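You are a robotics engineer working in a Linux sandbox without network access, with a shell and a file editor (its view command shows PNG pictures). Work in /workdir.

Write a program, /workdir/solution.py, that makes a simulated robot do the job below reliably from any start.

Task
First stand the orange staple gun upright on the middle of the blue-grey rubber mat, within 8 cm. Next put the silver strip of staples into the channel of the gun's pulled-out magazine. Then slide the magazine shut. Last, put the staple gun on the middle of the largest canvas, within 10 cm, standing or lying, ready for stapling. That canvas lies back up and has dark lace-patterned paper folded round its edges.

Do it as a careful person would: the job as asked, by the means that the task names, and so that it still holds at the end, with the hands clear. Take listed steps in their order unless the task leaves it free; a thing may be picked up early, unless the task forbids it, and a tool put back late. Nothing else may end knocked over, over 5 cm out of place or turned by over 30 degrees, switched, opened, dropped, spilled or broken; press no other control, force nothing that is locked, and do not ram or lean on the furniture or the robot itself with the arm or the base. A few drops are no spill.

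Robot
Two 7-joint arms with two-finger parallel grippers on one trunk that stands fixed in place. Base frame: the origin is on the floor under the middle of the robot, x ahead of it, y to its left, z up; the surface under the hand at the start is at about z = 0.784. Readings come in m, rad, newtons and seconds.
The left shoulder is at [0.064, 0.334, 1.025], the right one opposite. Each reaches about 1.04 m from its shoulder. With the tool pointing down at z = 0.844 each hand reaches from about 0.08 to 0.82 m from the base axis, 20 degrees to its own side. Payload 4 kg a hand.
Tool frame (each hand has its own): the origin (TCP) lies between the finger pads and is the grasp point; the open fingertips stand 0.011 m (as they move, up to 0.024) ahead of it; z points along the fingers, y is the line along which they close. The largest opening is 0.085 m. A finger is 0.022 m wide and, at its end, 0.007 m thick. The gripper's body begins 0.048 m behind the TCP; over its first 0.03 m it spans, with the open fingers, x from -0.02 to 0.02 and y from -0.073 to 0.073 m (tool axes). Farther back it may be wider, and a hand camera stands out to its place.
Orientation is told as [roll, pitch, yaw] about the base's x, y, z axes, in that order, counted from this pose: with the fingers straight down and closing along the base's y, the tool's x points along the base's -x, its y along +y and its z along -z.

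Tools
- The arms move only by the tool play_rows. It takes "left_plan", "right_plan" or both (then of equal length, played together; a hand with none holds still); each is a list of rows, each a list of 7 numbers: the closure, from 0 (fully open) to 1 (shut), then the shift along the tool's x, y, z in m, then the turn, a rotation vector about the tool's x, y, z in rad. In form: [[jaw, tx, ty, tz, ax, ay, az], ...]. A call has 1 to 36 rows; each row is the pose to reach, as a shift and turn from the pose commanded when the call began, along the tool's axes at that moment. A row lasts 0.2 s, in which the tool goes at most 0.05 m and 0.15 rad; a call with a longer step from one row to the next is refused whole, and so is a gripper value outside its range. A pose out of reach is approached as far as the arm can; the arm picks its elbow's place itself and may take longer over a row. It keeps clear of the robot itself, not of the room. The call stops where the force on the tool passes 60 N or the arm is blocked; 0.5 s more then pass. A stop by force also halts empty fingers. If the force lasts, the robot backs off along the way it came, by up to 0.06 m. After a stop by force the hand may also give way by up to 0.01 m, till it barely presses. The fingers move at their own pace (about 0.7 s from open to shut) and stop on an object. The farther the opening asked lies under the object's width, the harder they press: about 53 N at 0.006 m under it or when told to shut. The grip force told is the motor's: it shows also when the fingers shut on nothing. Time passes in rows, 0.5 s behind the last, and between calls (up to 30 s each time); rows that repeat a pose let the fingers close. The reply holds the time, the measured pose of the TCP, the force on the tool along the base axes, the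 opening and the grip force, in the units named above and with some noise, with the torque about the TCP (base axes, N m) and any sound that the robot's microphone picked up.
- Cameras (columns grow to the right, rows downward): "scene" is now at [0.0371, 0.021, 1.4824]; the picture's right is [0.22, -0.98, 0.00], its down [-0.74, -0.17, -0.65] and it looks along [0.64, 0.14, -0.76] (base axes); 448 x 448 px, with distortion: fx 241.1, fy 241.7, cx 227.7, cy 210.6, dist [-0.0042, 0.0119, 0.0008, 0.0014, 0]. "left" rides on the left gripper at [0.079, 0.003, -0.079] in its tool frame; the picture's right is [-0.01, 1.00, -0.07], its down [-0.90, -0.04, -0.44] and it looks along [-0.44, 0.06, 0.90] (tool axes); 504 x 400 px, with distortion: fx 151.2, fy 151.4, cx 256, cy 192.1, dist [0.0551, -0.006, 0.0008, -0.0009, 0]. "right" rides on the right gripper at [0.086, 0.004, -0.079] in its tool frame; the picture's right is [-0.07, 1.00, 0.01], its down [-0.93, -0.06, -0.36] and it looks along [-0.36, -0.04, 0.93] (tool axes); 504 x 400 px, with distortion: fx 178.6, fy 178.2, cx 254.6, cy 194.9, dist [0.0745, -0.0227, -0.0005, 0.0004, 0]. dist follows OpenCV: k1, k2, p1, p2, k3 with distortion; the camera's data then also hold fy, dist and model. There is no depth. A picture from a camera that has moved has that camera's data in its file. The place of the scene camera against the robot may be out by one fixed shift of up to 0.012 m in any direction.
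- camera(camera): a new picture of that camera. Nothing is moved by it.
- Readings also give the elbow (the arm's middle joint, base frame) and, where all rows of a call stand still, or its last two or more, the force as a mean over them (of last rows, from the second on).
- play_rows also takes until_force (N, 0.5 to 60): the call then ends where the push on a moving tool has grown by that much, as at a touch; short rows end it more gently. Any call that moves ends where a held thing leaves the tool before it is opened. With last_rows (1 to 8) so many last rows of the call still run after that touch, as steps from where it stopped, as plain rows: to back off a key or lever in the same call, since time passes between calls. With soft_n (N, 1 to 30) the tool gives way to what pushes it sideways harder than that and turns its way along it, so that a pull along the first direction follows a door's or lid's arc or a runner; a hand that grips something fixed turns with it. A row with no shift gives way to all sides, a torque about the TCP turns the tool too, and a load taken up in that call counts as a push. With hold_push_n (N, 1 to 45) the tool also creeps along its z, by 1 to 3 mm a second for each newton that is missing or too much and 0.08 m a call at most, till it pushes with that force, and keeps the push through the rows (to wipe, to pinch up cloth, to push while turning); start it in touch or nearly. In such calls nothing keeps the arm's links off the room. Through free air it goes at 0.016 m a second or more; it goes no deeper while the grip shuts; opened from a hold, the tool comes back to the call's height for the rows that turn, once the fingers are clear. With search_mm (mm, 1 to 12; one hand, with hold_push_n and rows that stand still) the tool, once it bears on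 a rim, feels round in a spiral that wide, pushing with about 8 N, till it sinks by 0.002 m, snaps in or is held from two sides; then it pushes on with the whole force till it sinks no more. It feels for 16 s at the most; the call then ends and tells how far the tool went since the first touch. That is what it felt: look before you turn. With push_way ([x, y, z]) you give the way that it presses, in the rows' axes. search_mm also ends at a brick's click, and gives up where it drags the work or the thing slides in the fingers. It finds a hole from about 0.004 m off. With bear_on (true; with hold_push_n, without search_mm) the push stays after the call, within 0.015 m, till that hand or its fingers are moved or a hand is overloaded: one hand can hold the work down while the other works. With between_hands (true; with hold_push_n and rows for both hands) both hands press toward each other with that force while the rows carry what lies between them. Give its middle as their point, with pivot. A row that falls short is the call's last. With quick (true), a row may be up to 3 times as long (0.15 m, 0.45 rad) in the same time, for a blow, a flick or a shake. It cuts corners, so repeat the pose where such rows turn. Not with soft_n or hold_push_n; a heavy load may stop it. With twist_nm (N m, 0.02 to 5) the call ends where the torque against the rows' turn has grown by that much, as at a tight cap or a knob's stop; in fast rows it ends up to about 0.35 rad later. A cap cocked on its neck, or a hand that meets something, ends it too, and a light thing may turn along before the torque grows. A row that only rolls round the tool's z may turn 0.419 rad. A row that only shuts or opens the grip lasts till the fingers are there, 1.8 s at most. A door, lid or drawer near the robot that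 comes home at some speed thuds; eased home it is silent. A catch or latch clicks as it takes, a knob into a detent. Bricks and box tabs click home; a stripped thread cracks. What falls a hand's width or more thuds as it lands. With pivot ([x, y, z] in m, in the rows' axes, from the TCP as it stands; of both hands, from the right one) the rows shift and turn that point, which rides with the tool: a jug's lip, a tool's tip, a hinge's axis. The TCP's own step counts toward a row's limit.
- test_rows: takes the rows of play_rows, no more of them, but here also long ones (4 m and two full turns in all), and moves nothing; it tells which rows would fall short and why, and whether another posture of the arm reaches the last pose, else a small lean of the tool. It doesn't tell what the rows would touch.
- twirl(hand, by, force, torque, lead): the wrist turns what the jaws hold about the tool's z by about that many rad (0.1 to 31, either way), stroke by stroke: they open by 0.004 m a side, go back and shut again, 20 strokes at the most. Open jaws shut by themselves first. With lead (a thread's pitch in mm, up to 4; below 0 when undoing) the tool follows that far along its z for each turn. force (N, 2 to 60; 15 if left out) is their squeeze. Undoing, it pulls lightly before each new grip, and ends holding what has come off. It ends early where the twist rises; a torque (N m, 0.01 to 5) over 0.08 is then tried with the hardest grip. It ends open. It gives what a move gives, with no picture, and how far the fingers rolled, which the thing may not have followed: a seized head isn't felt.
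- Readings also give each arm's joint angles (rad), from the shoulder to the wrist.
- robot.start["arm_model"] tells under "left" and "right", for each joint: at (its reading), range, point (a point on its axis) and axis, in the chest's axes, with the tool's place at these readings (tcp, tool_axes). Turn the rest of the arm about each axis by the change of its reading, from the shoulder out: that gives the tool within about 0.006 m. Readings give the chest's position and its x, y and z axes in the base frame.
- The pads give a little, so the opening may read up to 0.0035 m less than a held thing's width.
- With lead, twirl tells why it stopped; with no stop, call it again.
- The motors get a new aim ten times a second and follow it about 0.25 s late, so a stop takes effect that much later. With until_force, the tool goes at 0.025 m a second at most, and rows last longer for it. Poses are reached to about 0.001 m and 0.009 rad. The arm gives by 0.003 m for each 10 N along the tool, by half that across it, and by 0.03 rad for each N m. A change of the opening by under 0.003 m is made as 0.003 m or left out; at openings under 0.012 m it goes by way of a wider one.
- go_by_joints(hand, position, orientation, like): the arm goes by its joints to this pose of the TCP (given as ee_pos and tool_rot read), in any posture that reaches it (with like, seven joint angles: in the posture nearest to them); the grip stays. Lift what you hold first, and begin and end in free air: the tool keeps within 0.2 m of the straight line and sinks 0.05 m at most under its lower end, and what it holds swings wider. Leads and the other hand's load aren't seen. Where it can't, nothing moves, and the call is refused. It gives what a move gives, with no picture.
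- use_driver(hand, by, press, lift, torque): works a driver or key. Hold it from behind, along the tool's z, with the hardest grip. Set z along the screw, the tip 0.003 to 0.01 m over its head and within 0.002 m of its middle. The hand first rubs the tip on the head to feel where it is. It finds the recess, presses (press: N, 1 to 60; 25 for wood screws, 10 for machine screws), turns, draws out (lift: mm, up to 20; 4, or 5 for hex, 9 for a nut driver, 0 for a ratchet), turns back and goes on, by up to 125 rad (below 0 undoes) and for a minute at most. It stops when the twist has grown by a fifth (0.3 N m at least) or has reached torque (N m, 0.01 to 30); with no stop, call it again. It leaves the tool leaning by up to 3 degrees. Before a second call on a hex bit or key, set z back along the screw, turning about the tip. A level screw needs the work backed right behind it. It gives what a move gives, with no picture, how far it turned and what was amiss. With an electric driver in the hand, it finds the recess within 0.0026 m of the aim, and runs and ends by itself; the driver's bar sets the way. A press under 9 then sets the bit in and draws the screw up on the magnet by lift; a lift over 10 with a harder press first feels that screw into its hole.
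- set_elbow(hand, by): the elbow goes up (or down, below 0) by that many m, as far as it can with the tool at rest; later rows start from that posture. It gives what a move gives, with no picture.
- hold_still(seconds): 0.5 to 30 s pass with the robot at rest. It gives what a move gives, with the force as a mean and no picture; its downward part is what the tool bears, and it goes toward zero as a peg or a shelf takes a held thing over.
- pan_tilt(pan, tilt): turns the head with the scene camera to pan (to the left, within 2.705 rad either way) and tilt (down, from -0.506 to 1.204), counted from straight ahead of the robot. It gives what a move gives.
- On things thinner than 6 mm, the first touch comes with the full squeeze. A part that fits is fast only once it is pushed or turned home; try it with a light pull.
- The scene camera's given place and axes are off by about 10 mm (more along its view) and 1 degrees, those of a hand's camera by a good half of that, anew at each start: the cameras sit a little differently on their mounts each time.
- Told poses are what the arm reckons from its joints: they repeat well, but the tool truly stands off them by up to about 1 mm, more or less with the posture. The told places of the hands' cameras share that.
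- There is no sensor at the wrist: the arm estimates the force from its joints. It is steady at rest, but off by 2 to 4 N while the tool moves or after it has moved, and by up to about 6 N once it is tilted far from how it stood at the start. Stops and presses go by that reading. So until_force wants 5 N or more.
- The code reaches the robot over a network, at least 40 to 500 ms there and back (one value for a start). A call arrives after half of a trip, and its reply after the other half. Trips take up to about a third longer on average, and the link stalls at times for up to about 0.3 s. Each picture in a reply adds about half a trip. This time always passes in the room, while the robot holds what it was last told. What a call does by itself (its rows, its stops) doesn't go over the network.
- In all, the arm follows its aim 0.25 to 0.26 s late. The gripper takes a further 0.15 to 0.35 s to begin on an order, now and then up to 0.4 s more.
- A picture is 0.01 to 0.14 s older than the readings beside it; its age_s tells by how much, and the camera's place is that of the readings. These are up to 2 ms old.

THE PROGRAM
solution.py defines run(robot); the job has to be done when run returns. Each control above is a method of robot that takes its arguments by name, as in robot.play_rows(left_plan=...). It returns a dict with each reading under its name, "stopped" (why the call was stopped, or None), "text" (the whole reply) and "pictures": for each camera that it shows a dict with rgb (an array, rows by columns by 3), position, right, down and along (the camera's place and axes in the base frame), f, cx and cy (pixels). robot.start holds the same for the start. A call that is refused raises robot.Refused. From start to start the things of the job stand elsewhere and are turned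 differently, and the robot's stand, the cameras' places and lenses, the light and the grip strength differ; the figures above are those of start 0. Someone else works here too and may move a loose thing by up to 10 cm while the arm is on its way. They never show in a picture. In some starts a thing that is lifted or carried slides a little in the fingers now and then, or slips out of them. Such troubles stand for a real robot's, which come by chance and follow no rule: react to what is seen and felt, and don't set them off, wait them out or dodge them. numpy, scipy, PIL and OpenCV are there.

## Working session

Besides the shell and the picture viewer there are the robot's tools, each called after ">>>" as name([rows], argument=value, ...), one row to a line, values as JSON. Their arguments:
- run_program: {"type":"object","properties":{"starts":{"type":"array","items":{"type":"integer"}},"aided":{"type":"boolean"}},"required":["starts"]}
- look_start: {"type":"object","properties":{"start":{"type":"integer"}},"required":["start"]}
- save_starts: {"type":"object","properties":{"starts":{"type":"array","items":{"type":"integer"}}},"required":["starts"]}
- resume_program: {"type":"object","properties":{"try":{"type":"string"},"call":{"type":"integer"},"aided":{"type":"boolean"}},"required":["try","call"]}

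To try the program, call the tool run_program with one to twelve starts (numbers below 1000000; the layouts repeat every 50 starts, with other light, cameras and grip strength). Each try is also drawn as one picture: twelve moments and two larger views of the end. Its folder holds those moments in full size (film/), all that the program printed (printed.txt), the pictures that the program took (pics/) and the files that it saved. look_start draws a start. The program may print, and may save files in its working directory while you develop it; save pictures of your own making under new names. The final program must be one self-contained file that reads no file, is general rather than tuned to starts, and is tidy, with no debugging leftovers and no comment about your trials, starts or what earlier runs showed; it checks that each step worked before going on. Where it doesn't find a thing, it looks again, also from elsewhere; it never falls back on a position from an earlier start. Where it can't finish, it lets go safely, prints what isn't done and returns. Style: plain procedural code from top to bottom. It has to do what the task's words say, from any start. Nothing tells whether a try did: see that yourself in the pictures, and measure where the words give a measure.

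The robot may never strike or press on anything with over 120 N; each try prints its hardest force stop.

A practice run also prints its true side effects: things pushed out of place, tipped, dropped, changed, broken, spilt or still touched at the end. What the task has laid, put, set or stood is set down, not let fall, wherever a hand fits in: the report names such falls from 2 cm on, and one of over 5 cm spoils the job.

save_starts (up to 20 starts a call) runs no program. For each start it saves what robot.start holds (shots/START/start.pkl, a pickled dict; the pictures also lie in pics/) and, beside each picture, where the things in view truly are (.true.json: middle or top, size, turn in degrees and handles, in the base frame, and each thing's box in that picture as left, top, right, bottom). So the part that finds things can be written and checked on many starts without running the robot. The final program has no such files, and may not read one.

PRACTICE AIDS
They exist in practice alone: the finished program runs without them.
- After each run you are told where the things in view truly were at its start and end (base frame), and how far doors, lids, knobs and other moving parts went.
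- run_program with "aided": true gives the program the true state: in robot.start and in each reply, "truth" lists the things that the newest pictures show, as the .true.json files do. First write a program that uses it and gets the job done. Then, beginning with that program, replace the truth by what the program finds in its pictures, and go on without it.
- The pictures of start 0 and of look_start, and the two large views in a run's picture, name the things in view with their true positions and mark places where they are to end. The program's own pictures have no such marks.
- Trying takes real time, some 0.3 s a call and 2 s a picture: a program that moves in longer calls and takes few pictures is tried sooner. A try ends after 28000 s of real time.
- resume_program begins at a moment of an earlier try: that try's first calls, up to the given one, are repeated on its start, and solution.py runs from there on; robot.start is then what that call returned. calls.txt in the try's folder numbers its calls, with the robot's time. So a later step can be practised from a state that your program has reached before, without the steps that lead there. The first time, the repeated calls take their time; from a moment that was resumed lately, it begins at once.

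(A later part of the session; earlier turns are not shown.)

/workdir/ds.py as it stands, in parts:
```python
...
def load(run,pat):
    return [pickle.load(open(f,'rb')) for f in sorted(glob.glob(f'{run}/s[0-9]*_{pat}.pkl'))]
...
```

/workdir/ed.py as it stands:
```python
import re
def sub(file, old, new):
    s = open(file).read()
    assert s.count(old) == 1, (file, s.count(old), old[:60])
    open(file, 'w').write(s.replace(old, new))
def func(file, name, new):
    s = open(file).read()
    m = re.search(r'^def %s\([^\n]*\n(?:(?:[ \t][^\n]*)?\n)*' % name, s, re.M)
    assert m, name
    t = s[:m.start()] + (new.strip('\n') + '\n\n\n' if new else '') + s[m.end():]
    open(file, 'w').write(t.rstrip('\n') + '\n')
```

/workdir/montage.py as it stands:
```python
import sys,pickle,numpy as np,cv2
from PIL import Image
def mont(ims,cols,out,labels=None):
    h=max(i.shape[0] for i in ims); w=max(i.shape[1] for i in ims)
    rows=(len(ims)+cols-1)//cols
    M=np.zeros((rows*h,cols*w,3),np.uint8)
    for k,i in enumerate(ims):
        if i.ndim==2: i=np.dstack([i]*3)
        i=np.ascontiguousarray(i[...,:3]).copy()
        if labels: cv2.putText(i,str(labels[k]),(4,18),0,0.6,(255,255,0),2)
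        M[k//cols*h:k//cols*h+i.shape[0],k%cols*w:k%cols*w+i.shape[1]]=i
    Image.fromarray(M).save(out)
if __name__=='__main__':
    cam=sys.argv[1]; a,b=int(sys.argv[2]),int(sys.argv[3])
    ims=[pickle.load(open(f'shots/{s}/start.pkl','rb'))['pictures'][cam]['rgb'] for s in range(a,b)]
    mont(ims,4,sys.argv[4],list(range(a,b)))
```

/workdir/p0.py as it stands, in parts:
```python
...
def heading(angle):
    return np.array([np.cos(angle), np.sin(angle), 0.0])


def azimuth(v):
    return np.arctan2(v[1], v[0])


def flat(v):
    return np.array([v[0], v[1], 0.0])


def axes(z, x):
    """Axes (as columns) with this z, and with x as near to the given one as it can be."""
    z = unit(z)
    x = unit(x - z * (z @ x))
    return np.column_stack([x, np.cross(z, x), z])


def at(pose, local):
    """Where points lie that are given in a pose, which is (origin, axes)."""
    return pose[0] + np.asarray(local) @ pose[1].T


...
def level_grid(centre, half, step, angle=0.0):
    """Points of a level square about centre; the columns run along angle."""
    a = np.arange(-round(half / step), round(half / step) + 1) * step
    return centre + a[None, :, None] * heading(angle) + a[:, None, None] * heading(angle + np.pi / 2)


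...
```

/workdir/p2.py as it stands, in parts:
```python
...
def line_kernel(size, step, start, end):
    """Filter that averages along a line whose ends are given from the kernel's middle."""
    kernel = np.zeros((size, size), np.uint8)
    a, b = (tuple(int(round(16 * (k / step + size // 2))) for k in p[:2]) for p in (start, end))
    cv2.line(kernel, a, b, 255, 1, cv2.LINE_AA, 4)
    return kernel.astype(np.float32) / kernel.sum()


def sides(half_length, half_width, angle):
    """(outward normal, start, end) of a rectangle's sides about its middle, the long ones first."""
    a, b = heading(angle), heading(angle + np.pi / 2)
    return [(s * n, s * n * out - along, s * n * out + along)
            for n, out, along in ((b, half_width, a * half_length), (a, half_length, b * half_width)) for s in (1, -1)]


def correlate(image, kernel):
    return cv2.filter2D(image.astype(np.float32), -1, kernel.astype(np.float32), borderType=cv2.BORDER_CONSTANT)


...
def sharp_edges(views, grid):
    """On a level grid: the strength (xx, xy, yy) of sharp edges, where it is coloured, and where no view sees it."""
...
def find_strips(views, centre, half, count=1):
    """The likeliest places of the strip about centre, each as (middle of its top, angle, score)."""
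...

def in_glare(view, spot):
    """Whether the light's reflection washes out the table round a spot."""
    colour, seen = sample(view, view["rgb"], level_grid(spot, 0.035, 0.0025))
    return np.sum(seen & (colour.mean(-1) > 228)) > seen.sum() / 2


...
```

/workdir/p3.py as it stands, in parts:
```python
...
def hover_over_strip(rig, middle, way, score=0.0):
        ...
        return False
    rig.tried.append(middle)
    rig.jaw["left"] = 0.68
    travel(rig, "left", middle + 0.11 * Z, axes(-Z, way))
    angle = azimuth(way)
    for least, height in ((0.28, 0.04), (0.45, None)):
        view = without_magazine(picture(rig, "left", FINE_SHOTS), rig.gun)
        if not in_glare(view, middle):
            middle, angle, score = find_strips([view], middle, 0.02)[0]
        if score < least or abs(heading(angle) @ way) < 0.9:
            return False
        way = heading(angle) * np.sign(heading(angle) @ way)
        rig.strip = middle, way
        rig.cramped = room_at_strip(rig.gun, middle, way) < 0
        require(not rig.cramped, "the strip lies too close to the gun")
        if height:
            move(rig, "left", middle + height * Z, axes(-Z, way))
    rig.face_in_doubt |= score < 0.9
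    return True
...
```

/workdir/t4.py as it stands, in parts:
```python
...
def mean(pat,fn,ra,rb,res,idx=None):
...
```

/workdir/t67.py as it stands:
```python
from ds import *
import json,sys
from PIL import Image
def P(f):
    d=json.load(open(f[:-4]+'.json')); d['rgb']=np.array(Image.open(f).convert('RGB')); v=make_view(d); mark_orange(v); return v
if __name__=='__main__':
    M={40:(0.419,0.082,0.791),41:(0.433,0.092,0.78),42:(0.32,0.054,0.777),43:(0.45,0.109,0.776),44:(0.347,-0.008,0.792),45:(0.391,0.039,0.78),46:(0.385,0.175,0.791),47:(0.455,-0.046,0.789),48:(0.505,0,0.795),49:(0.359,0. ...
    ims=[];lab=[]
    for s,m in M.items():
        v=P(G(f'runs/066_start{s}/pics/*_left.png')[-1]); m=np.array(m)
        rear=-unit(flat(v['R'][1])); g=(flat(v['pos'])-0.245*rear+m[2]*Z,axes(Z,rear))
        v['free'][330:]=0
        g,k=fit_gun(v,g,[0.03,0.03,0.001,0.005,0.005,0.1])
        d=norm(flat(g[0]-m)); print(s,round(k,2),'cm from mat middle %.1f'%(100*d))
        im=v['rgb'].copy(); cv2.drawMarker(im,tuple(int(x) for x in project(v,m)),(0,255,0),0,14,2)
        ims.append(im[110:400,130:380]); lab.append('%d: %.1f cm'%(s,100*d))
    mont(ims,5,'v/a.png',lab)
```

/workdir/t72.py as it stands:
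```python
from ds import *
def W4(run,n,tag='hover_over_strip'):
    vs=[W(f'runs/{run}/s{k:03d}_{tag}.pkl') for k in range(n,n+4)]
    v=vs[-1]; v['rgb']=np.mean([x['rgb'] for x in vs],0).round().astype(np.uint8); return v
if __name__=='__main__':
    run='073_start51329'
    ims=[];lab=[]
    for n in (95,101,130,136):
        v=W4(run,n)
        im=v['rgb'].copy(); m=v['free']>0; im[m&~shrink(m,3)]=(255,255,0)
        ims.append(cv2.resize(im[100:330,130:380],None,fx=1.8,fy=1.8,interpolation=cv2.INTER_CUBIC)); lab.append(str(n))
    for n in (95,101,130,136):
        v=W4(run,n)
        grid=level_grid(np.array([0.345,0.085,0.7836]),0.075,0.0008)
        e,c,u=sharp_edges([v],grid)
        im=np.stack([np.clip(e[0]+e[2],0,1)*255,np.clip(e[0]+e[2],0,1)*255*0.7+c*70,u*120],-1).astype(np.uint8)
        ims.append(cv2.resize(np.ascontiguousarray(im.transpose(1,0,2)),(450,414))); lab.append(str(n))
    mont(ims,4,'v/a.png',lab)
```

View /workdir/v/a.png

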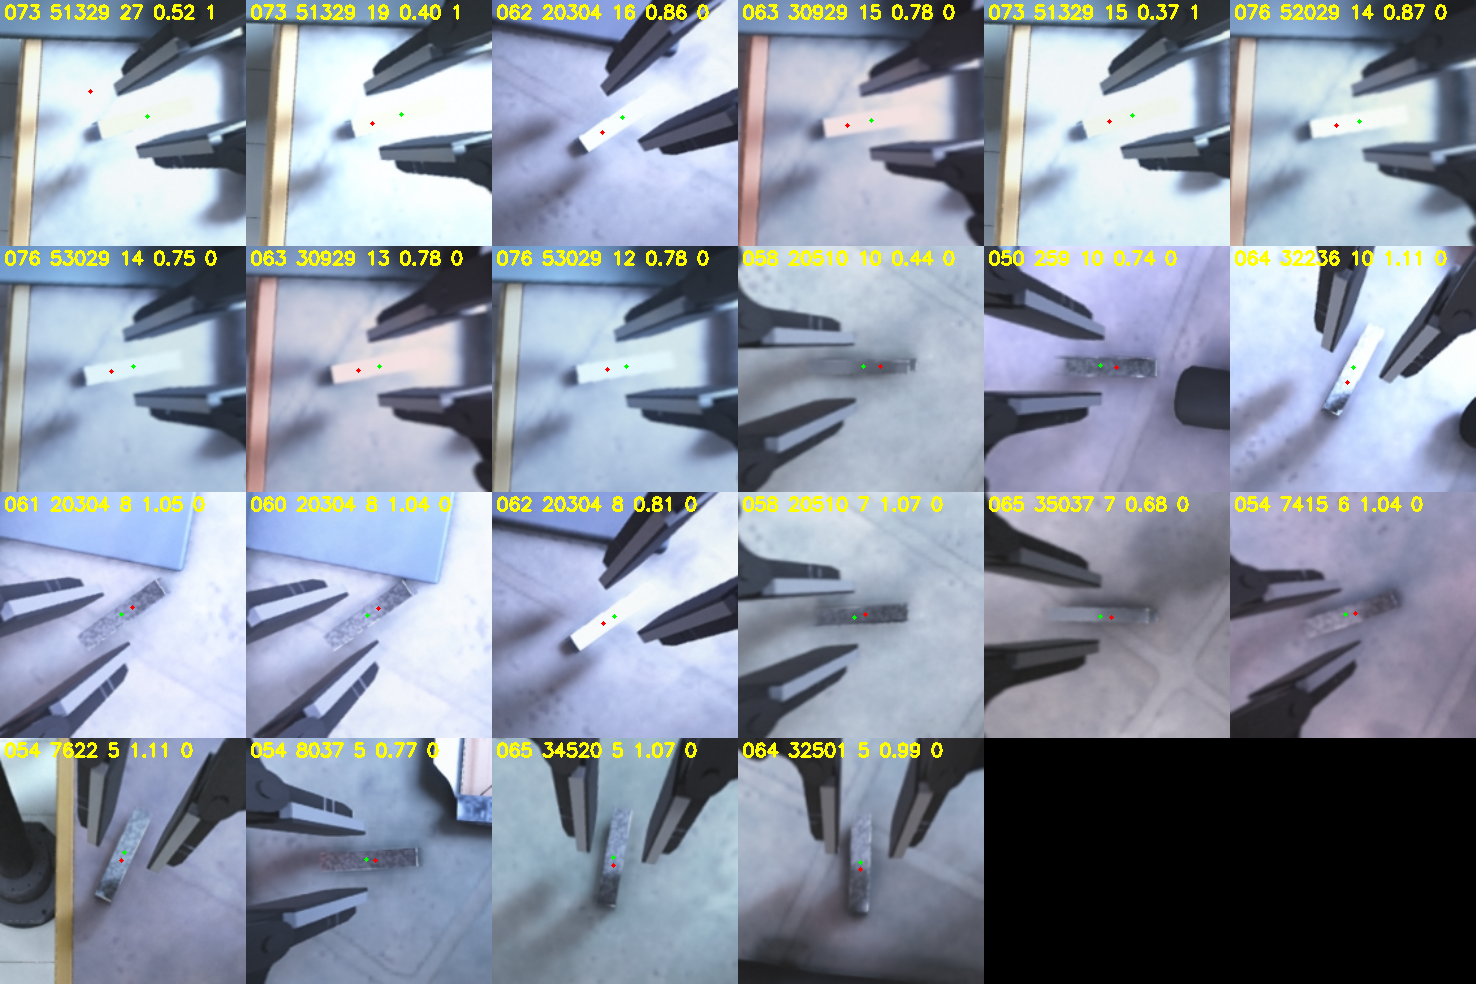

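```bash
cd /workdir && cat > t78.py <<'EOF'
from ds import *
R=pickle.load(open('hov.pkl','rb'))
def parts(edges, coloured, unseen, step, angle):
    a, b = heading(angle), heading(angle + np.pi / 2)
    across, lengthwise = (np.tensordot([n[0] ** 2, 2 * n[0] * n[1], n[1] ** 2], edges, 1) for n in (b, a))
    def mean_on(image, *lines):
        kernels = [line_kernel(2 * int(0.055 / step) + 1, 1000 * step, u0 * a + w0 * b, u1 * a + w1 * b)
                   for u0, w0, u1, w1 in lines]
        return correlate(image, np.mean(kernels, 0))
    d={}
    d['flanks'] = mean_on(across, (-30, 5.6, 30, 5.6), (-30, -5.6, 30, -5.6))
    d['e']=np.array([mean_on(lengthwise, (u, -5.6, u, 5.6)) for u in (-30, 30)])
    d['sp'] = np.array([mean_on(lengthwise, *((u, w, u+18, w) for w in (-3, 0, 3))) for u in (-27,-9,9)])
    d['streak'] = mean_on(across, (-27, 0, 27, 0))
    d['beyond'] = np.max([mean_on(across + 0.4 * unseen, (u, w, u + 16, w)) for u in (-52, 36) for w in (-5.6, 5.6)], 0)
    d['beyond0'] = np.max([mean_on(across, (u, w, u + 16, w)) for u in (-52, 36) for w in (-5.6, 5.6)], 0)
    d['beside'] = mean_on(across + lengthwise, (-30, 18, 30, 18), (-30, -18, 30, -18))
    d['tint'] = mean_on(coloured, *((-27, w, 27, w) for w in (-4, 0, 4)))
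    return d
K=[r for r in R if r['t'] is not None and norm(flat(r['t']-r['c']))<0.025 and not r['glare']]
from scipy.ndimage import map_coordinates
U=np.arange(-0.025,0.0251,0.0004)
for r in K:
    w=heading(r['a']); w*=np.sign(w@r['way']); r['w']=w
    d=parts(*r['maps'],0.0008,azimuth(w))
    n=r['im'].shape[0]//2
    q=((r['p']+U[:,None]*w)-r['c'])/0.0008+n
    f=lambda m: map_coordinates(m,[q[:,1],q[:,0]],order=1)
    r['d']={k:(np.array([f(x) for x in m]) if m.ndim==3 else f(m)) for k,m in d.items()}
    r['e0']=(r['p']-r['t'])@w
    del r['maps']
pickle.dump(K,open('hov2.pkl','wb'))
EOF
python3 t78.py; cat > t79.py <<'EOF'
from ds import *
K=pickle.load(open('hov2.pkl','rb'))
U=np.arange(-0.025,0.0251,0.0004)
def ev(name,f):
    for h in (0.11,0.04):
        e=np.array([1000*(r['e0']+U[f(r['d']).argmax()]) for r in K if r['h']==h])
        print('%-24s'%name,h,np.percentile(e,[0,2,5,25,50,75,95,98,100]).round(1),(abs(e)>5).sum(),len(e))
base=lambda d:1.45*d['flanks']-0.9*d['streak']-1.5*d['beside']-1.5*d['tint']
ev('now',lambda d:base(d)+0.6*d['e'].min(0)+1.5*d['sp'].mean(0)-1.2*d['beyond'])
ev('median',lambda d:base(d)+0.6*d['e'].min(0)+1.5*np.median(d['sp'],0)-1.2*d['beyond'])
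ev('no unseen',lambda d:base(d)+0.6*d['e'].min(0)+1.5*d['sp'].mean(0)-1.2*d['beyond0'])
ev('median,no unseen',lambda d:base(d)+0.6*d['e'].min(0)+1.5*np.median(d['sp'],0)-1.2*d['beyond0'])
ev('mean ends',lambda d:base(d)+0.6*d['e'].mean(0)+1.5*d['sp'].mean(0)-1.2*d['beyond'])
ev('mean ends no unseen',lambda d:base(d)+0.6*d['e'].mean(0)+1.5*d['sp'].mean(0)-1.2*d['beyond0'])
ev('mix ends no unseen',lambda d:base(d)+0.4*d['e'].min(0)+0.2*d['e'].max(0)+1.5*d['sp'].mean(0)-1.2*d['beyond0'])
ev('mix ends',lambda d:base(d)+0.4*d['e'].min(0)+0.2*d['e'].max(0)+1.5*d['sp'].mean(0)-1.2*d['beyond'])
ev('ends only',lambda d:d['e'].mean(0))
ev('ends+flanks',lambda d:d['e'].mean(0)+d['flanks'])
ev('ends+2flanks',lambda d:d['e'].mean(0)+2*d['flanks'])
EOF
python3 t79.py
```

```text
now                      0.11 [-5.3 -3.5 -2.1 -0.5  0.4  3.   6.9  8.6  9.3] 15 160
now                      0.04 [-3.9 -2.6 -1.7 -0.3  0.3  3.5  9.6 13.1 15. ] 26 151
median                   0.11 [-5.3 -2.3 -1.8 -0.5  0.3  1.4  6.2  8.2  9.3] 12 160
median                   0.04 [-4.7 -3.1 -1.9 -0.3  0.2  1.9 10.  22.2 23.2] 22 151
no unseen                0.11 [-5.3 -3.5 -2.1 -0.5  0.4  3.   6.9  8.6  9.3] 15 160
no unseen                0.04 [-3.9 -2.6 -1.7 -0.3  0.3  3.5  9.6 13.1 15. ] 26 151
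median,no unseen         0.11 [-5.3 -2.3 -1.8 -0.5  0.3  1.4  6.2  8.2  9.3] 12 160
median,no unseen         0.04 [-4.7 -3.1 -1.9 -0.3  0.2  1.9 10.  22.2 23.2] 22 151
mean ends                0.11 [-5.3 -1.9 -1.2 -0.2  0.6  1.8  4.8  7.7  8.8] 8 160
mean ends                0.04 [-3.9 -1.9 -1.4 -0.2  0.4  2.4  7.6  9.4 10. ] 10 151
mean ends no unseen      0.11 [-5.3 -1.9 -1.2 -0.2  0.6  1.8  4.8  7.7  8.8] 8 160
mean ends no unseen      0.04 [-3.9 -1.9 -1.4 -0.2  0.4  2.4  7.6  9.4 10. ] 10 151
mix ends no unseen       0.11 [-5.3 -2.1 -1.5 -0.2  0.6  2.6  5.4  7.9  8.8] 11 160
mix ends no unseen       0.04 [-3.8 -2.6 -1.6 -0.2  0.2  2.2  7.6  9.6 13.2] 12 151
mix ends                 0.11 [-5.3 -2.1 -1.5 -0.2  0.6  2.6  5.4  7.9  8.8] 11 160
mix ends                 0.04 [-3.8 -2.6 -1.6 -0.2  0.2  2.2  7.6  9.6 13.2] 12 151
ends only                0.11 [-22.1  -2.5  -1.8  -0.3   0.3   1.    4.    4.8  19.5] 5 160
ends only                0.04 [-3.8 -1.8 -1.3 -0.2  0.3  1.2  4.   4.2  5.4] 1 151
ends+flanks              0.11 [-22.1  -2.   -1.5  -0.2   0.3   1.    4.    4.7   6.5] 2 160
ends+flanks              0.04 [-4.3 -2.2 -1.5 -0.3  0.2  1.1  3.9  4.2  5. ] 1 151
ends+2flanks             0.11 [-2.5 -1.9 -1.4 -0.2  0.4  1.   4.   4.7  6.5] 1 160
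ends+2flanks             0.04 [-3.8 -1.9 -1.5 -0.2  0.3  1.3  4.   4.8  9.4] 3 151
```

```bash
cd /workdir && cat > e_.py <<'EOF'
from ed import sub
sub('p2.py','''def in_glare(view, spot):''','''def centre_lengthwise(view, middle, angle):
    """The strip's middle, slid along its length to where its outline fits best."""
    step = 0.0008
    grid = at((middle, axes(Z, heading(angle))), level_grid(0 * Z, 0.075, step))
    lengthwise, _, across = sharp_edges([view], grid)[0]
    outline = zip((across, across, lengthwise, lengthwise), sides(0.03, 0.0056, 0.0))
    score = sum(correlate(edges, line_kernel(101, step, start, end)) for edges, (_, start, end) in outline)
    row = len(grid) // 2
    return grid[row, row - 24 + score[row, row - 24:row + 13].argmax()]


def in_glare(view, spot):''')
EOF
grep -n "def level_grid" -A8 p0.py; grep -n "^def at" -A4 p0.py; cat > t80.py <<'EOF'
from t72 import *
def centre_lengthwise(view, middle, way):
    """The strip's middle, slid along its length to where its outline fits best."""
    step = 0.0008
    grid = at((middle, axes(Z, way)), level_grid(0 * Z, 0.075, step))
    lengthwise, _, across = sharp_edges([view], grid)[0]
    outline = zip((across, across, lengthwise, lengthwise), sides(0.03, 0.0056, 0.0))
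    score = sum(correlate(edges, line_kernel(101, step, start, end)) for edges, (_, start, end) in outline)
    row = len(grid) // 2
    return grid[row, (score[row] * (norm(grid[row] - middle, axis=1) < 0.019)).argmax()]
K=pickle.load(open('hov2.pkl','rb'))
for r in K:
    v=W4(r['run'],r['n'])
    r['e1']=1000*(centre_lengthwise(v,r['p'],r['w'])-r['t'])@r['w']
for h in (0.11,0.04):
    e=np.array([r['e1'] for r in K if r['h']==h])
    print(h,np.percentile(e,[0,2,5,25,50,75,95,98,100]).round(1),(abs(e)>5).sum(),len(e))
for r in K:
    if abs(r['e1'])>4.5: print(r['run'],r['n'],r['h'],r['score'],round(1000*r['e0'],1),round(r['e1'],1))
EOF
python3 t80.py
```

```text
126:def level_grid(centre, half, step, angle=0.0):
127-    """Points of a level square about centre; the columns run along angle."""
128-    a = np.arange(-round(half / step), round(half / step) + 1) * step
129-    return centre + a[None, :, None] * heading(angle) + a[:, None, None] * heading(angle + np.pi / 2)
130-
131-
132-def sample(view, image, points):
133-    """What an image of the view shows at a grid of points, and which of them it sees."""
134-    uv = project(view, points).astype(np.float32)
53:def at(pose, local):
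54-    """Where points lie that are given in a pose, which is (origin, axes)."""
55-    return pose[0] + np.asarray(local) @ pose[1].T
56-
57-
0.11 [-2.3 -1.7 -1.1 -0.2  0.4  1.   3.8  4.2  5.9] 1 160
0.04 [-4.4 -1.7 -1.4 -0.3  0.3  1.4  3.9  4.3  5.2] 2 151
050_start259 200 0.11 0.8139 4.3 5.9
054_start7415 126 0.04 1.0379 6.0 5.2
064_start32338 94 0.04 1.2216 1.0 5.0
065_start35037 233 0.11 0.8545 3.9 4.7
```

```bash
cd /workdir && cat > e_.py <<'EOF'
from ed import sub
sub('p2.py','''def in_glare(view, spot):''','''def centre_lengthwise(view, middle, angle):
    """The strip's middle, slid along its length to where its outline fits best."""
    step = 0.0008
    grid = level_grid(middle, 0.075, step, angle)
    lengthwise, _, across = sharp_edges([view], grid)[0]
    outline = zip((across, across, lengthwise, lengthwise), sides(0.03, 0.0056, 0.0))
    score = sum(correlate(edges, line_kernel(101, step, start, end)) for edges, (_, start, end) in outline)
    row = len(grid) // 2
    return grid[row, (score[row] * (norm(grid[row] - middle, axis=1) < 0.019)).argmax()]


def in_glare(view, spot):''')
sub('p3.py','''            middle, angle, score = find_strips([view], middle, 0.02)[0]
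''','''            middle, angle, score = find_strips([view], middle, 0.02)[0]
            middle = centre_lengthwise(view, middle, angle)
''')
EOF
PYTHONPATH=. python3 e_.py && ./build.sh && mkdir -p old/v14 && cp p0.py p1.py p2.py p3.py solution.py old/v14/ && md5sum solution.py && awk 'length>120' solution.py | wc -l
cat > t80.py <<'EOF'
from t72 import *
K=pickle.load(open('hov2.pkl','rb'))
for r in K:
    v=W4(r['run'],r['n'])
    r['e1']=1000*(centre_lengthwise(v,r['p'],r['a'])-r['t'])@r['w']
for h in (0.11,0.04):
    e=np.array([r['e1'] for r in K if r['h']==h])
    print(h,np.percentile(e,[0,2,5,25,50,75,95,98,100]).round(1),(abs(e)>5).sum(),len(e))
EOF
python3 t80.py
```

```text
1384 solution.py
6a690f87fe643db843b358d63cc9d36d  solution.py
0
0.11 [-2.3 -1.7 -1.1 -0.2  0.4  1.   3.8  4.2  5.9] 1 160
0.04 [-3.6 -1.7 -1.4 -0.3  0.3  1.4  3.9  4.3  5.2] 2 151
```

>>> run_program(starts=[54029,54104,54186,54210,54287,54315,54372,54427,54483,54545,54598,54666])

```text
start 54029: the program ran to its end; ended at 425 s after 283 calls; force stops 0; side effects: none; picture: runs/077_start54029/film.png
truly, at the start (base frame, m): staple gun middle [0.574, -0.244, 0.79], turned 168.0 degrees; iron rest top [0.395, -0.041, 0.781], turned -88.0 degrees; strip of staples middle [0.346, 0.085, 0.779], turned -99.0 degrees; staple channel top [0.509, -0.102, 0.793], turned 168.0 degrees; staple magazine middle [0.512, -0.085, 0.793], slid to 0.0949 (shut 0.0, open 0.095); large canvas middle [0.768, 0.074, 0.784], turned -162.0 degrees; silicone iron rest middle [0.395, -0.041, 0.778], turned -88.0 degrees; staple gun lever middle [0.65, -0.233, 0.788], turned to -0.0 degrees (shut 0.0, open 27.0); black lace paper middle [0.767, 0.071, 0.78], its own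 corners [[0.848, 0.261, 0.792], [0.578, 0.161, 0.797], [0.671, -0.12, 0.776], [0.944, -0.028, 0.794]], 87% lying open
truly, at the end (base frame, m): staple gun middle [0.758, 0.064, 0.836], turned -35.0 degrees; iron rest top [0.395, -0.042, 0.781], turned -88.0 degrees; strip of staples middle [15.668, -29.939, -100.001], turned 0.0 degrees; staple channel top [0.787, 0.106, 0.78], turned -35.0 degrees; staple magazine middle [0.796, 0.119, 0.784], slid to 0.0 (shut 0.0, open 0.095); large canvas middle [0.768, 0.074, 0.784], turned -162.0 degrees; staple box middle [0.57, 0.575, 0.785], turned -142.0 degrees; staple lifter middle [0.633, 0.484, 0.786], turned 17.0 degrees; pine offcut middle [0.544, 0.7, 0.785], turned 30.0 degrees; silicone iron rest middle [0.395, -0.042, 0.778], turned -88.0 degrees; sanding block middle [0.57, 0.813, 0.79], turned -1.0 degrees
truly, parts that move: staple magazine slides from 0 (shut) to 95 (open) mm: 94.9 at the start, -0 to 94.9 on the way, 0 at the end; staple gun lever turns from 0 (shut) to 27 (open) degrees: -0 at the start, -0 to -0 on the way, -0 at the end
Setback while loading the strip: the left hand shut on nothing

start 54104: the program ran to its end; ended at 465 s after 310 calls; force stops 0; side effects: none; picture: runs/077_start54104/film.png
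truly, at the start (base frame, m): staple gun middle [0.503, -0.289, 0.801], turned 161.0 degrees; iron rest top [0.353, -0.088, 0.791], turned 101.0 degrees; strip of staples middle [0.472, 0.324, 0.79], turned 43.0 degrees; staple channel top [0.456, -0.14, 0.804], turned 161.0 degrees; staple magazine middle [0.462, -0.123, 0.804], slid to 0.0948 (shut 0.0, open 0.095); large canvas middle [0.833, 0.012, 0.794], turned -63.0 degrees; staple gun lever middle [0.58, -0.288, 0.799], turned to -0.0 degrees (shut 0.0, open 27.0); silicone iron rest middle [0.353, -0.088, 0.789], turned 101.0 degrees
truly, at the end (base frame, m): staple gun middle [0.836, 0.007, 0.847], turned -86.0 degrees; iron rest top [0.353, -0.088, 0.791], turned 101.0 degrees; strip of staples middle [13.977, -30.751, -99.99], turned 0.0 degrees; staple magazine middle [0.904, 0.012, 0.795], slid to 0.0 (shut 0.0, open 0.095); large canvas middle [0.833, 0.012, 0.794], turned -63.0 degrees; staple box middle [0.531, 0.527, 0.796], turned -73.0 degrees; staple lifter middle [0.596, 0.425, 0.797], turned -2.0 degrees; pine offcut middle [0.549, 0.651, 0.796], turned 29.0 degrees; silicone iron rest middle [0.353, -0.088, 0.789], turned 101.0 degrees; sanding block middle [0.561, 0.771, 0.801], turned -4.0 degrees
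truly, parts that move: staple magazine slides from 0 (shut) to 95 (open) mm: 94.8 at the start, -0 to 94.8 on the way, 0 at the end; staple gun lever turns from 0 (shut) to 27 (open) degrees: -0 at the start, -0 to -0 on the way, -0 at the end
Setback while loading the strip: the left hand lost its hold

start 54186: the program ran to its end; ended at 395 s after 204 calls; force stops 0; side effects: none; picture: runs/077_start54186/film.png
truly, at the start (base frame, m): staple gun middle [0.498, -0.275, 0.803], turned 161.0 degrees; iron rest top [0.364, 0.016, 0.793], turned 30.0 degrees; strip of staples middle [0.507, 0.219, 0.792], turned 28.0 degrees; staple channel top [0.451, -0.125, 0.806], turned 161.0 degrees; staple magazine middle [0.457, -0.109, 0.806], slid to 0.0949 (shut 0.0, open 0.095); large canvas middle [0.737, -0.005, 0.796], turned 173.0 degrees; silicone iron rest middle [0.364, 0.016, 0.791], turned 30.0 degrees; staple gun lever middle [0.575, -0.273, 0.801], turned to -0.0 degrees (shut 0.0, open 27.0); black lace paper middle [0.735, -0.007, 0.792], its own corners [[0.89, 0.129, 0.805], [0.604, 0.156, 0.81], [0.566, -0.138, 0.788], [0.852, -0.174, 0.807]], 86% lying open
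truly, at the end (base frame, m): staple gun middle [0.726, -0.012, 0.849], turned -54.0 degrees; iron rest top [0.364, 0.016, 0.793], turned 30.0 degrees; strip of staples middle [11.709, -31.642, -99.988], turned 0.0 degrees; staple channel top [0.768, 0.018, 0.792], turned -54.0 degrees; staple magazine middle [0.782, 0.028, 0.797], slid to 0.0 (shut 0.0, open 0.095); large canvas middle [0.737, -0.005, 0.796], turned 173.0 degrees; staple box middle [0.582, 0.533, 0.798], turned -134.0 degrees; staple lifter middle [0.646, 0.424, 0.799], turned -15.0 degrees; pine offcut middle [0.575, 0.698, 0.798], turned -18.0 degrees; silicone iron rest middle [0.364, 0.016, 0.791], turned 30.0 degrees; sanding block middle [0.627, 0.774, 0.803], turned -9.0 degrees
truly, parts that move: staple magazine slides from 0 (shut) to 95 (open) mm: 94.9 at the start, 0 to 95 on the way, 0 at the end; staple gun lever turns from 0 (shut) to 27 (open) degrees: -0 at the start, -0 to -0 on the way, -0 at the end
Setback while standing the gun on the mat: the right hand lost its hold

start 54210: the program ran to its end; ended at 359 s after 194 calls; force stops 0; side effects: none; picture: runs/077_start54210/film.png
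truly, at the start (base frame, m): staple gun middle [0.544, -0.19, 0.793], turned -154.0 degrees; iron rest top [0.347, -0.011, 0.785], turned 12.0 degrees; strip of staples middle [0.282, 0.249, 0.783], turned -171.0 degrees; staple channel top [0.476, -0.05, 0.793], turned -154.0 degrees; staple magazine middle [0.479, -0.032, 0.793], slid to 0.095 (shut 0.0, open 0.095); large canvas middle [0.832, 0.109, 0.788], turned -65.0 degrees; staple gun lever middle [0.621, -0.178, 0.793], turned to -0.0 degrees (shut 0.0, open 27.0); silicone iron rest middle [0.347, -0.011, 0.782], turned 12.0 degrees; staple lifter middle [0.599, 0.52, 0.79], turned 9.0 degrees
truly, at the end (base frame, m): staple gun middle [0.829, 0.104, 0.84], turned -35.0 degrees; iron rest top [0.346, -0.011, 0.785], turned 12.0 degrees; strip of staples middle [16.201, -29.593, -99.997], turned -179.0 degrees; staple channel top [0.859, 0.146, 0.784], turned -35.0 degrees; staple magazine middle [0.868, 0.16, 0.788], slid to 0.0 (shut 0.0, open 0.095); large canvas middle [0.832, 0.109, 0.788], turned -65.0 degrees; staple box middle [0.521, 0.606, 0.789], turned -89.0 degrees; staple lifter middle [0.599, 0.52, 0.79], turned 9.0 degrees; pine offcut middle [0.52, 0.747, 0.789], turned -21.0 degrees; silicone iron rest middle [0.346, -0.011, 0.782], turned 12.0 degrees
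truly, parts that move: staple magazine slides from 0 (shut) to 95 (open) mm: 95 at the start, -0 to 95 on the way, 0 at the end; staple gun lever turns from 0 (shut) to 27 (open) degrees: -0 at the start, -0 to -0 on the way, -0 at the end

start 54287: the program ran to its end; ended at 403 s after 215 calls; force stops 0; side effects: none; picture: runs/077_start54287/film.png
truly, at the start (base frame, m): staple gun middle [0.541, -0.217, 0.802], turned 171.0 degrees; iron rest top [0.415, 0.125, 0.792], turned -1.0 degrees; strip of staples middle [0.578, 0.136, 0.791], turned 87.0 degrees; staple channel top [0.469, -0.078, 0.805], turned 171.0 degrees; staple magazine middle [0.471, -0.061, 0.805], slid to 0.0949 (shut 0.0, open 0.095); large canvas middle [0.799, -0.032, 0.795], turned -176.0 degrees; staple gun lever middle [0.617, -0.202, 0.799], turned to -0.0 degrees (shut 0.0, open 27.0); silicone iron rest middle [0.415, 0.125, 0.79], turned -1.0 degrees; black lace paper middle [0.797, -0.034, 0.791], its own corners [[0.922, 0.131, 0.804], [0.636, 0.1, 0.809], [0.657, -0.196, 0.787], [0.945, -0.174, 0.805]], 86% lying open; staple lifter middle [0.567, 0.506, 0.798], turned 0.0 degrees
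truly, at the end (base frame, m): staple gun middle [0.787, -0.04, 0.847], turned -42.0 degrees; iron rest top [0.415, 0.125, 0.792], turned -1.0 degrees; strip of staples middle [17.042, -29.153, -99.989], turned 178.0 degrees; staple channel top [0.821, -0.003, 0.791], turned -42.0 degrees; staple magazine middle [0.833, 0.01, 0.796], slid to 0.0 (shut 0.0, open 0.095); large canvas middle [0.799, -0.032, 0.795], turned -176.0 degrees; staple box middle [0.496, 0.594, 0.797], turned -68.0 degrees; staple lifter middle [0.567, 0.506, 0.798], turned 0.0 degrees; pine offcut middle [0.48, 0.758, 0.797], turned -12.0 degrees; pencil middle [0.714, 0.558, 0.79], turned 11.0 degrees
truly, parts that move: staple magazine slides from 0 (shut) to 95 (open) mm: 94.9 at the start, -0 to 94.9 on the way, 0 at the end; staple gun lever turns from 0 (shut) to 27 (open) degrees: -0 at the start, -0 to -0 on the way, -0 at the end

start 54315: the program ran to its end; ended at 352 s after 203 calls; force stops 0; side effects: none; picture: runs/077_start54315/film.png
truly, at the start (base frame, m): staple gun middle [0.493, -0.234, 0.788], turned -159.0 degrees; iron rest top [0.406, 0.082, 0.78], turned -75.0 degrees; strip of staples middle [0.423, 0.318, 0.778], turned -80.0 degrees; staple channel top [0.438, -0.087, 0.788], turned -159.0 degrees; staple magazine middle [0.442, -0.07, 0.788], slid to 0.095 (shut 0.0, open 0.095); large canvas middle [0.797, -0.016, 0.783], turned -12.0 degrees; silicone iron rest middle [0.406, 0.082, 0.777], turned -75.0 degrees; staple gun lever middle [0.57, -0.228, 0.788], turned to -0.0 degrees (shut 0.0, open 27.0); staple lifter middle [0.605, 0.473, 0.785], turned 1.0 degrees
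truly, at the end (base frame, m): staple gun middle [0.798, -0.02, 0.835], turned -56.0 degrees; iron rest top [0.406, 0.082, 0.78], turned -75.0 degrees; strip of staples middle [13.461, -30.917, -100.002], turned 0.0 degrees; staple channel top [0.84, 0.009, 0.779], turned -56.0 degrees; staple magazine middle [0.855, 0.018, 0.783], slid to 0.0 (shut 0.0, open 0.095); large canvas middle [0.797, -0.017, 0.783], turned -12.0 degrees; staple box middle [0.548, 0.57, 0.784], turned -104.0 degrees; staple lifter middle [0.605, 0.473, 0.785], turned 1.0 degrees; pine offcut middle [0.52, 0.746, 0.784], turned 6.0 degrees; small canvas middle [0.636, -0.645, 0.783], turned -86.0 degrees; sanding block middle [0.565, 0.821, 0.789], turned -5.0 degrees; teal dotted cotton middle [0.637, -0.645, 0.775], its own corners [[0.492, -0.516, 0.775], [0.508, -0.786, 0.775], [0.779, -0.772, 0.775], [0.763, -0.502, 0.775]], 100% lying open
truly, parts that move: staple magazine slides from 0 (shut) to 95 (open) mm: 95 at the start, 0 to 95 on the way, 0 at the end; staple gun lever turns from 0 (shut) to 27 (open) degrees: -0 at the start, -0 to -0 on the way, -0 at the end

start 54372: the program ran to its end; ended at 365 s after 204 calls; force stops 0; side effects: none; picture: runs/077_start54372/film.png
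truly, at the start (base frame, m): staple gun middle [0.534, -0.255, 0.787], turned 165.0 degrees; iron rest top [0.51, 0.105, 0.778], turned 147.0 degrees; strip of staples middle [0.288, 0.398, 0.776], turned 25.0 degrees; staple channel top [0.476, -0.109, 0.79], turned 165.0 degrees; staple magazine middle [0.481, -0.092, 0.79], slid to 0.0948 (shut 0.0, open 0.095); large canvas middle [0.877, 0.021, 0.781], turned -105.0 degrees; staple gun lever middle [0.611, -0.248, 0.785], turned to -0.0 degrees (shut 0.0, open 27.0); silicone iron rest middle [0.51, 0.105, 0.775], turned 147.0 degrees; staple lifter middle [0.64, 0.458, 0.783], turned -15.0 degrees; claw hammer middle [0.704, 0.332, 0.787], turned 3.0 degrees; staple box middle [0.575, 0.565, 0.782], turned -64.0 degrees
truly, at the end (base frame, m): staple gun middle [0.873, 0.013, 0.833], turned -57.0 degrees; iron rest top [0.509, 0.105, 0.778], turned 147.0 degrees; strip of staples middle [13.972, -30.735, -100.004], turned 3.0 degrees; staple channel top [0.916, 0.041, 0.777], turned -57.0 degrees; staple magazine middle [0.93, 0.05, 0.781], slid to 0.0 (shut 0.0, open 0.095); large canvas middle [0.878, 0.021, 0.781], turned -105.0 degrees; staple box middle [0.575, 0.565, 0.782], turned -64.0 degrees; staple lifter middle [0.64, 0.458, 0.783], turned -15.0 degrees; pine offcut middle [0.517, 0.721, 0.782], turned 3.0 degrees; sanding block middle [0.588, 0.801, 0.787], turned -4.0 degrees
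truly, parts that move: staple magazine slides from 0 (shut) to 95 (open) mm: 94.8 at the start, 0 to 94.9 on the way, 0 at the end; staple gun lever turns from 0 (shut) to 27 (open) degrees: -0 at the start, -0 to -0 on the way, -0 at the end
Setback while standing the gun on the mat: the gun is no longer where it was seen

start 54427: the program ran to its end; ended at 376 s after 190 calls; force stops 0; side effects: none; picture: runs/077_start54427/film.png
truly, at the start (base frame, m): staple gun middle [0.509, -0.245, 0.801], turned -178.0 degrees; iron rest top [0.428, 0.03, 0.792], turned -29.0 degrees; strip of staples middle [0.291, 0.224, 0.79], turned -105.0 degrees; staple channel top [0.412, -0.122, 0.804], turned -178.0 degrees; staple magazine middle [0.412, -0.105, 0.804], slid to 0.0948 (shut 0.0, open 0.095); large canvas middle [0.809, 0.048, 0.795], turned 30.0 degrees; staple gun lever middle [0.58, -0.217, 0.799], turned to -0.0 degrees (shut 0.0, open 27.0); silicone iron rest middle [0.428, 0.03, 0.789], turned -29.0 degrees; claw hammer middle [0.61, 0.368, 0.8], turned -20.0 degrees; staple lifter middle [0.573, 0.475, 0.797], turned -9.0 degrees
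truly, at the end (base frame, m): staple gun middle [0.806, 0.049, 0.847], turned -83.0 degrees; iron rest top [0.427, 0.027, 0.792], turned -30.0 degrees; strip of staples middle [15.878, -29.81, -99.99], turned 0.0 degrees; staple magazine middle [0.873, 0.057, 0.795], slid to 0.0 (shut 0.0, open 0.095); large canvas middle [0.809, 0.048, 0.795], turned 30.0 degrees; staple box middle [0.512, 0.563, 0.796], turned -88.0 degrees; staple lifter middle [0.573, 0.475, 0.797], turned -9.0 degrees; pine offcut middle [0.473, 0.689, 0.796], turned -18.0 degrees; sanding block middle [0.504, 0.805, 0.801], turned -1.0 degrees; silicone iron rest middle [0.427, 0.027, 0.789], turned -30.0 degrees
truly, parts that move: staple magazine slides from 0 (shut) to 95 (open) mm: 94.8 at the start, -0 to 94.9 on the way, 0 at the end; staple gun lever turns from 0 (shut) to 27 (open) degrees: -0 at the start, -0 to -0 on the way, -0 at the end

start 54483: the program ran to its end; ended at 341 s after 202 calls; force stops 0; side effects: none; picture: runs/077_start54483/film.png
truly, at the start (base frame, m): staple gun middle [0.568, -0.234, 0.786], turned 170.0 degrees; iron rest top [0.475, 0.029, 0.777], turned 79.0 degrees; strip of staples middle [0.406, 0.215, 0.775], turned -14.0 degrees; staple channel top [0.499, -0.094, 0.789], turned 170.0 degrees; staple magazine middle [0.502, -0.077, 0.789], slid to 0.0949 (shut 0.0, open 0.095); large canvas middle [0.933, 0.084, 0.78], turned 105.0 degrees; silicone iron rest middle [0.475, 0.029, 0.774], turned 79.0 degrees; staple gun lever middle [0.644, -0.221, 0.784], turned to -0.0 degrees (shut 0.0, open 27.0)
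truly, at the end (base frame, m): staple gun middle [0.922, 0.09, 0.832], turned -38.0 degrees; iron rest top [0.475, 0.028, 0.777], turned 79.0 degrees; strip of staples middle [16.52, -29.477, -100.005], turned 0.0 degrees; staple channel top [0.954, 0.13, 0.776], turned -38.0 degrees; staple magazine middle [0.964, 0.143, 0.78], slid to 0.0 (shut 0.0, open 0.095); large canvas middle [0.933, 0.084, 0.78], turned 105.0 degrees; staple box middle [0.541, 0.574, 0.781], turned -66.0 degrees; staple lifter middle [0.61, 0.485, 0.782], turned 10.0 degrees; pine offcut middle [0.487, 0.711, 0.781], turned -32.0 degrees; silicone iron rest middle [0.475, 0.028, 0.774], turned 79.0 degrees
truly, parts that move: staple magazine slides from 0 (shut) to 95 (open) mm: 94.9 at the start, -0 to 95 on the way, 0 at the end; staple gun lever turns from 0 (shut) to 27 (open) degrees: -0 at the start, -0 to -0 on the way, -0 at the end
Setback while standing the gun on the mat: the gun is no longer where it was seen

start 54545: the program ran to its end; ended at 416 s after 196 calls; force stops 0; side effects: none; picture: runs/077_start54545/film.png
truly, at the start (base frame, m): staple gun middle [0.517, -0.209, 0.789], turned 164.0 degrees; iron rest top [0.391, 0.039, 0.78], turned 76.0 degrees; strip of staples middle [0.616, 0.265, 0.778], turned 177.0 degrees; staple channel top [0.461, -0.063, 0.792], turned 164.0 degrees; staple magazine middle [0.466, -0.046, 0.792], slid to 0.095 (shut 0.0, open 0.095); large canvas middle [0.821, -0.016, 0.783], turned -15.0 degrees; staple gun lever middle [0.594, -0.204, 0.787], turned to -0.0 degrees (shut 0.0, open 27.0); silicone iron rest middle [0.391, 0.039, 0.777], turned 76.0 degrees
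truly, at the end (base frame, m): staple gun middle [0.817, -0.014, 0.835], turned -62.0 degrees; iron rest top [0.391, 0.039, 0.78], turned 76.0 degrees; strip of staples middle [13.527, -30.874, -100.002], turned -178.0 degrees; staple channel top [0.862, 0.01, 0.779], turned -62.0 degrees; staple magazine middle [0.877, 0.018, 0.783], slid to 0.0 (shut 0.0, open 0.095); large canvas middle [0.821, -0.016, 0.783], turned -15.0 degrees; staple box middle [0.557, 0.595, 0.784], turned -110.0 degrees; staple lifter middle [0.625, 0.499, 0.785], turned 0.0 degrees; pine offcut middle [0.549, 0.73, 0.784], turned -42.0 degrees; small canvas middle [0.659, -0.62, 0.783], turned -86.0 degrees; teal dotted cotton middle [0.659, -0.621, 0.775], its own corners [[0.514, -0.492, 0.775], [0.53, -0.762, 0.775], [0.801, -0.747, 0.775], [0.785, -0.477, 0.775]], 100% lying open
truly, parts that move: staple magazine slides from 0 (shut) to 95 (open) mm: 95 at the start, -0 to 95 on the way, 0 at the end; staple gun lever turns from 0 (shut) to 27 (open) degrees: -0 at the start, -0 to -0 on the way, -0 at the end

start 54598: the program ran to its end; ended at 752 s after 544 calls; force stops 0; side effects: none; picture: runs/077_start54598/film.png
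truly, at the start (base frame, m): staple gun middle [0.578, -0.214, 0.807], turned 159.0 degrees; iron rest top [0.505, 0.0, 0.795], turned -2.0 degrees; strip of staples middle [0.382, 0.24, 0.794], turned -84.0 degrees; staple channel top [0.508, -0.075, 0.817], turned 159.0 degrees; staple magazine middle [0.511, -0.057, 0.817], slid to 0.095 (shut 0.0, open 0.095); large canvas middle [0.768, 0.12, 0.798], turned 12.0 degrees; silicone iron rest middle [0.505, 0.0, 0.793], turned -2.0 degrees; staple gun lever middle [0.654, -0.201, 0.802], turned to -0.0 degrees (shut 0.0, open 27.0)
truly, at the end (base frame, m): staple gun middle [0.768, 0.121, 0.85], turned -32.0 degrees; iron rest top [0.505, -0.001, 0.795], turned -2.0 degrees; strip of staples middle [16.644, -29.394, -99.986], turned 0.0 degrees; staple channel top [0.795, 0.165, 0.794], turned -32.0 degrees; staple magazine middle [0.804, 0.179, 0.799], slid to 0.0 (shut 0.0, open 0.095); large canvas middle [0.768, 0.12, 0.798], turned 12.0 degrees; staple lifter middle [0.612, 0.504, 0.801], turned -7.0 degrees; staple box middle [0.554, 0.586, 0.8], turned -95.0 degrees; pine offcut middle [0.493, 0.74, 0.8], turned -31.0 degrees; silicone iron rest middle [0.505, -0.001, 0.793], turned -2.0 degrees; sanding block middle [0.539, 0.843, 0.805], turned 1.0 degrees
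truly, parts that move: staple magazine slides from 0 (shut) to 95 (open) mm: 95 at the start, -0 to 95 on the way, 0 at the end; staple gun lever turns from 0 (shut) to 27 (open) degrees: -0 at the start, -0 to -0 on the way, -0 at the end
Setback while loading the strip: the left hand lost its hold
Setback while loading the strip: the left hand lost its hold

start 54666: the program ran to its end; ended at 426 s after 272 calls; force stops 0; side effects: none; picture: runs/077_start54666/film.png
truly, at the start (base frame, m): staple gun middle [0.534, -0.229, 0.791], turned -162.0 degrees; iron rest top [0.377, 0.171, 0.782], turned 17.0 degrees; strip of staples middle [0.458, 0.445, 0.781], turned 77.0 degrees; staple channel top [0.484, -0.081, 0.791], turned -162.0 degrees; staple magazine middle [0.489, -0.064, 0.791], slid to 0.095 (shut 0.0, open 0.095); large canvas middle [0.819, -0.072, 0.785], turned 90.0 degrees; silicone iron rest middle [0.377, 0.171, 0.78], turned 17.0 degrees; staple gun lever middle [0.611, -0.226, 0.79], turned to -0.0 degrees (shut 0.0, open 27.0); staple lifter middle [0.675, 0.485, 0.788], turned 10.0 degrees; claw hammer middle [0.752, 0.316, 0.791], turned -38.0 degrees
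truly, at the end (base frame, m): staple gun middle [0.81, -0.072, 0.837], turned -46.0 degrees; iron rest top [0.377, 0.171, 0.782], turned 17.0 degrees; strip of staples middle [12.347, -31.375, -99.999], turned 180.0 degrees; staple channel top [0.846, -0.036, 0.781], turned -46.0 degrees; staple magazine middle [0.858, -0.024, 0.786], slid to 0.0 (shut 0.0, open 0.095); large canvas middle [0.818, -0.072, 0.785], turned 90.0 degrees; staple box middle [0.604, 0.568, 0.787], turned -96.0 degrees; staple lifter middle [0.675, 0.485, 0.788], turned 10.0 degrees; silicone iron rest middle [0.377, 0.171, 0.78], turned 17.0 degrees; pine offcut middle [0.626, 0.743, 0.787], turned -20.0 degrees
truly, parts that move: staple magazine slides from 0 (shut) to 95 (open) mm: 95 at the start, 0 to 95 on the way, 0 at the end; staple gun lever turns from 0 (shut) to 27 (open) degrees: -0 at the start, -0 to -0 on the way, -0 at the end
Setback while standing the gun on the mat: the gun is no longer where it was seen
Setback while loading the strip: the left hand lost its hold
```

```bash
cd /workdir && cat t75.py; ls runs/077_start54029/pics/*_left.png | sed 's/.*\///' | tr '\n' ' '; echo; sed -n 85,175p runs/077_start54029/calls.txt | cut -c1-150 | head -100
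```

```text
from t67 import *
import sys
def groups(run):
    fs=G(f'runs/{run}/pics/*_left.png'); out=[]
    for f in fs:
        n=int(os.path.basename(f).split('_')[0])
        if out and out[-1][-1][0]==n-1: out[-1].append((n,f))
        else: out.append([(n,f)])
    res=[]
    for g in out:
        if len(g)==4:
            vs=[P(f) for _,f in g]; v=vs[-1]; v['rgb']=np.mean([x['rgb'] for x in vs],0).round().astype(np.uint8); res.append((g[0][0],v))
    return res
if __name__=='__main__':
    c=np.array(eval(sys.argv[2]))
    ims=[];lab=[]
    for n,v in groups(sys.argv[1])[:int(sys.argv[3])]:
        col,seen=sample(v,v['rgb'],level_grid(c,0.035,0.0025)); g=col.mean(-1)
        im=v['rgb'].copy(); cv2.circle(im,tuple(int(x) for x in project(v,c)),2,(255,0,0),-1)
        ims.append(im[90:330,140:370]); lab.append('%d h%.2f %d'%(n,v['pos'][2]-c[2],np.median(g[g>90]) if (g>90).any() else 0))
    mont(ims,7,'v/a.png',lab)
000_left.png 007_left.png 011_left.png 015_left.png 018_left.png 022_left.png 025_left.png 100_left.png 104_left.png 105_left.png 106_left.png 107_left.png 114_left.png 115_left.png 116_left.png 117_left.png 123_left.png 124_left.png 125_left.png 126_left.png 130_left.png 131_left.png 132_left.png 133_left.png 136_left.png 137_left.png 138_left.png 139_left.png 144_left.png 145_left.png 146_left.png 147_left.png 150_left.png 151_left.png 152_left.png 153_left.png 178_left.png 181_left.png 182_left.png 183_left.png 184_left.png 188_left.png 189_left.png 190_left.png 191_left.png 195_left.png 196_left.png 197_left.png 198_left.png 201_left.png 202_left.png 203_left.png 204_left.png 209_left.png 210_left.png 211_left.png 212_left.png 215_left.png 216_left.png 217_left.png 218_left.png 235_left.png 236_left.png 237_left.png 238_left.png 252_left.png 255_left.png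 256_left.png 257_left.png 258_left.png 
85 149.9 s camera
86 150.0 s camera
87 152.4 s play_rows
88 156.8 s play_rows
89 161.2 s play_rows
90 162.3 s play_rows
91 163.4 s hold_still
92 163.5 s camera
93 163.7 s camera
94 163.8 s camera
95 163.9 s camera
96 165.4 s play_rows
97 169.8 s play_rows
98 174.1 s play_rows
99 175.2 s hold_still
100 175.3 s camera
101 175.4 s camera
102 175.6 s camera
103 175.7 s camera
104 178.6 s play_rows
105 179.7 s hold_still
106 179.8 s camera
107 179.9 s camera
108 180.0 s camera
109 180.2 s camera
110 183.0 s play_rows
111 184.1 s hold_still
112 184.2 s camera
113 184.3 s camera
114 184.5 s camera
115 184.6 s camera
116 190.5 s play_rows
117 191.7 s play_rows
118 192.8 s hold_still
119 192.8 s camera
120 193.0 s camera
121 193.3 s camera
122 193.5 s camera
123 194.5 s play_rows
124 195.6 s hold_still
125 195.7 s camera
126 195.8 s camera
127 195.9 s camera
128 196.1 s camera
129 197.0 s play_rows
130 197.8 s play_rows
131 198.6 s play_rows
132 199.3 s play_rows
133 200.1 s play_rows
134 203.1 s play_rows
135 204.3 s play_rows
136 205.1 s play_rows
137 206.5 s play_rows
138 207.3 s play_rows
139 208.5 s play_rows
140 209.9 s play_rows
141 211.4 s play_rows
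142 217.4 s go_by_joints
143 220.0 s play_rows
144 221.1 s hold_still
145 221.2 s camera
146 226.4 s go_by_joints
147 229.8 s play_rows
148 230.6 s play_rows
149 231.7 s hold_still
150 231.8 s camera
151 233.2 s play_rows
152 234.3 s hold_still
153 234.4 s camera
154 234.5 s camera
155 234.7 s camera
156 234.8 s camera
157 236.8 s play_rows
158 238.0 s play_rows
159 239.1 s hold_still
160 239.2 s camera
161 239.3 s camera
162 239.5 s camera
163 239.6 s camera
164 242.5 s play_rows
165 243.5 s hold_still
166 243.6 s camera
167 243.8 s camera
168 243.9 s camera
169 244.1 s camera
170 247.0 s play_rows
171 248.1 s hold_still
172 248.2 s camera
173 248.3 s camera
174 248.5 s camera
175 248.6 s camera
```

```bash
cd /workdir && md5sum solution.py && python3 t75.py 077_start54029 0.346,0.085,0.783 16
```

```text
6a690f87fe643db843b358d63cc9d36d  solution.py
```

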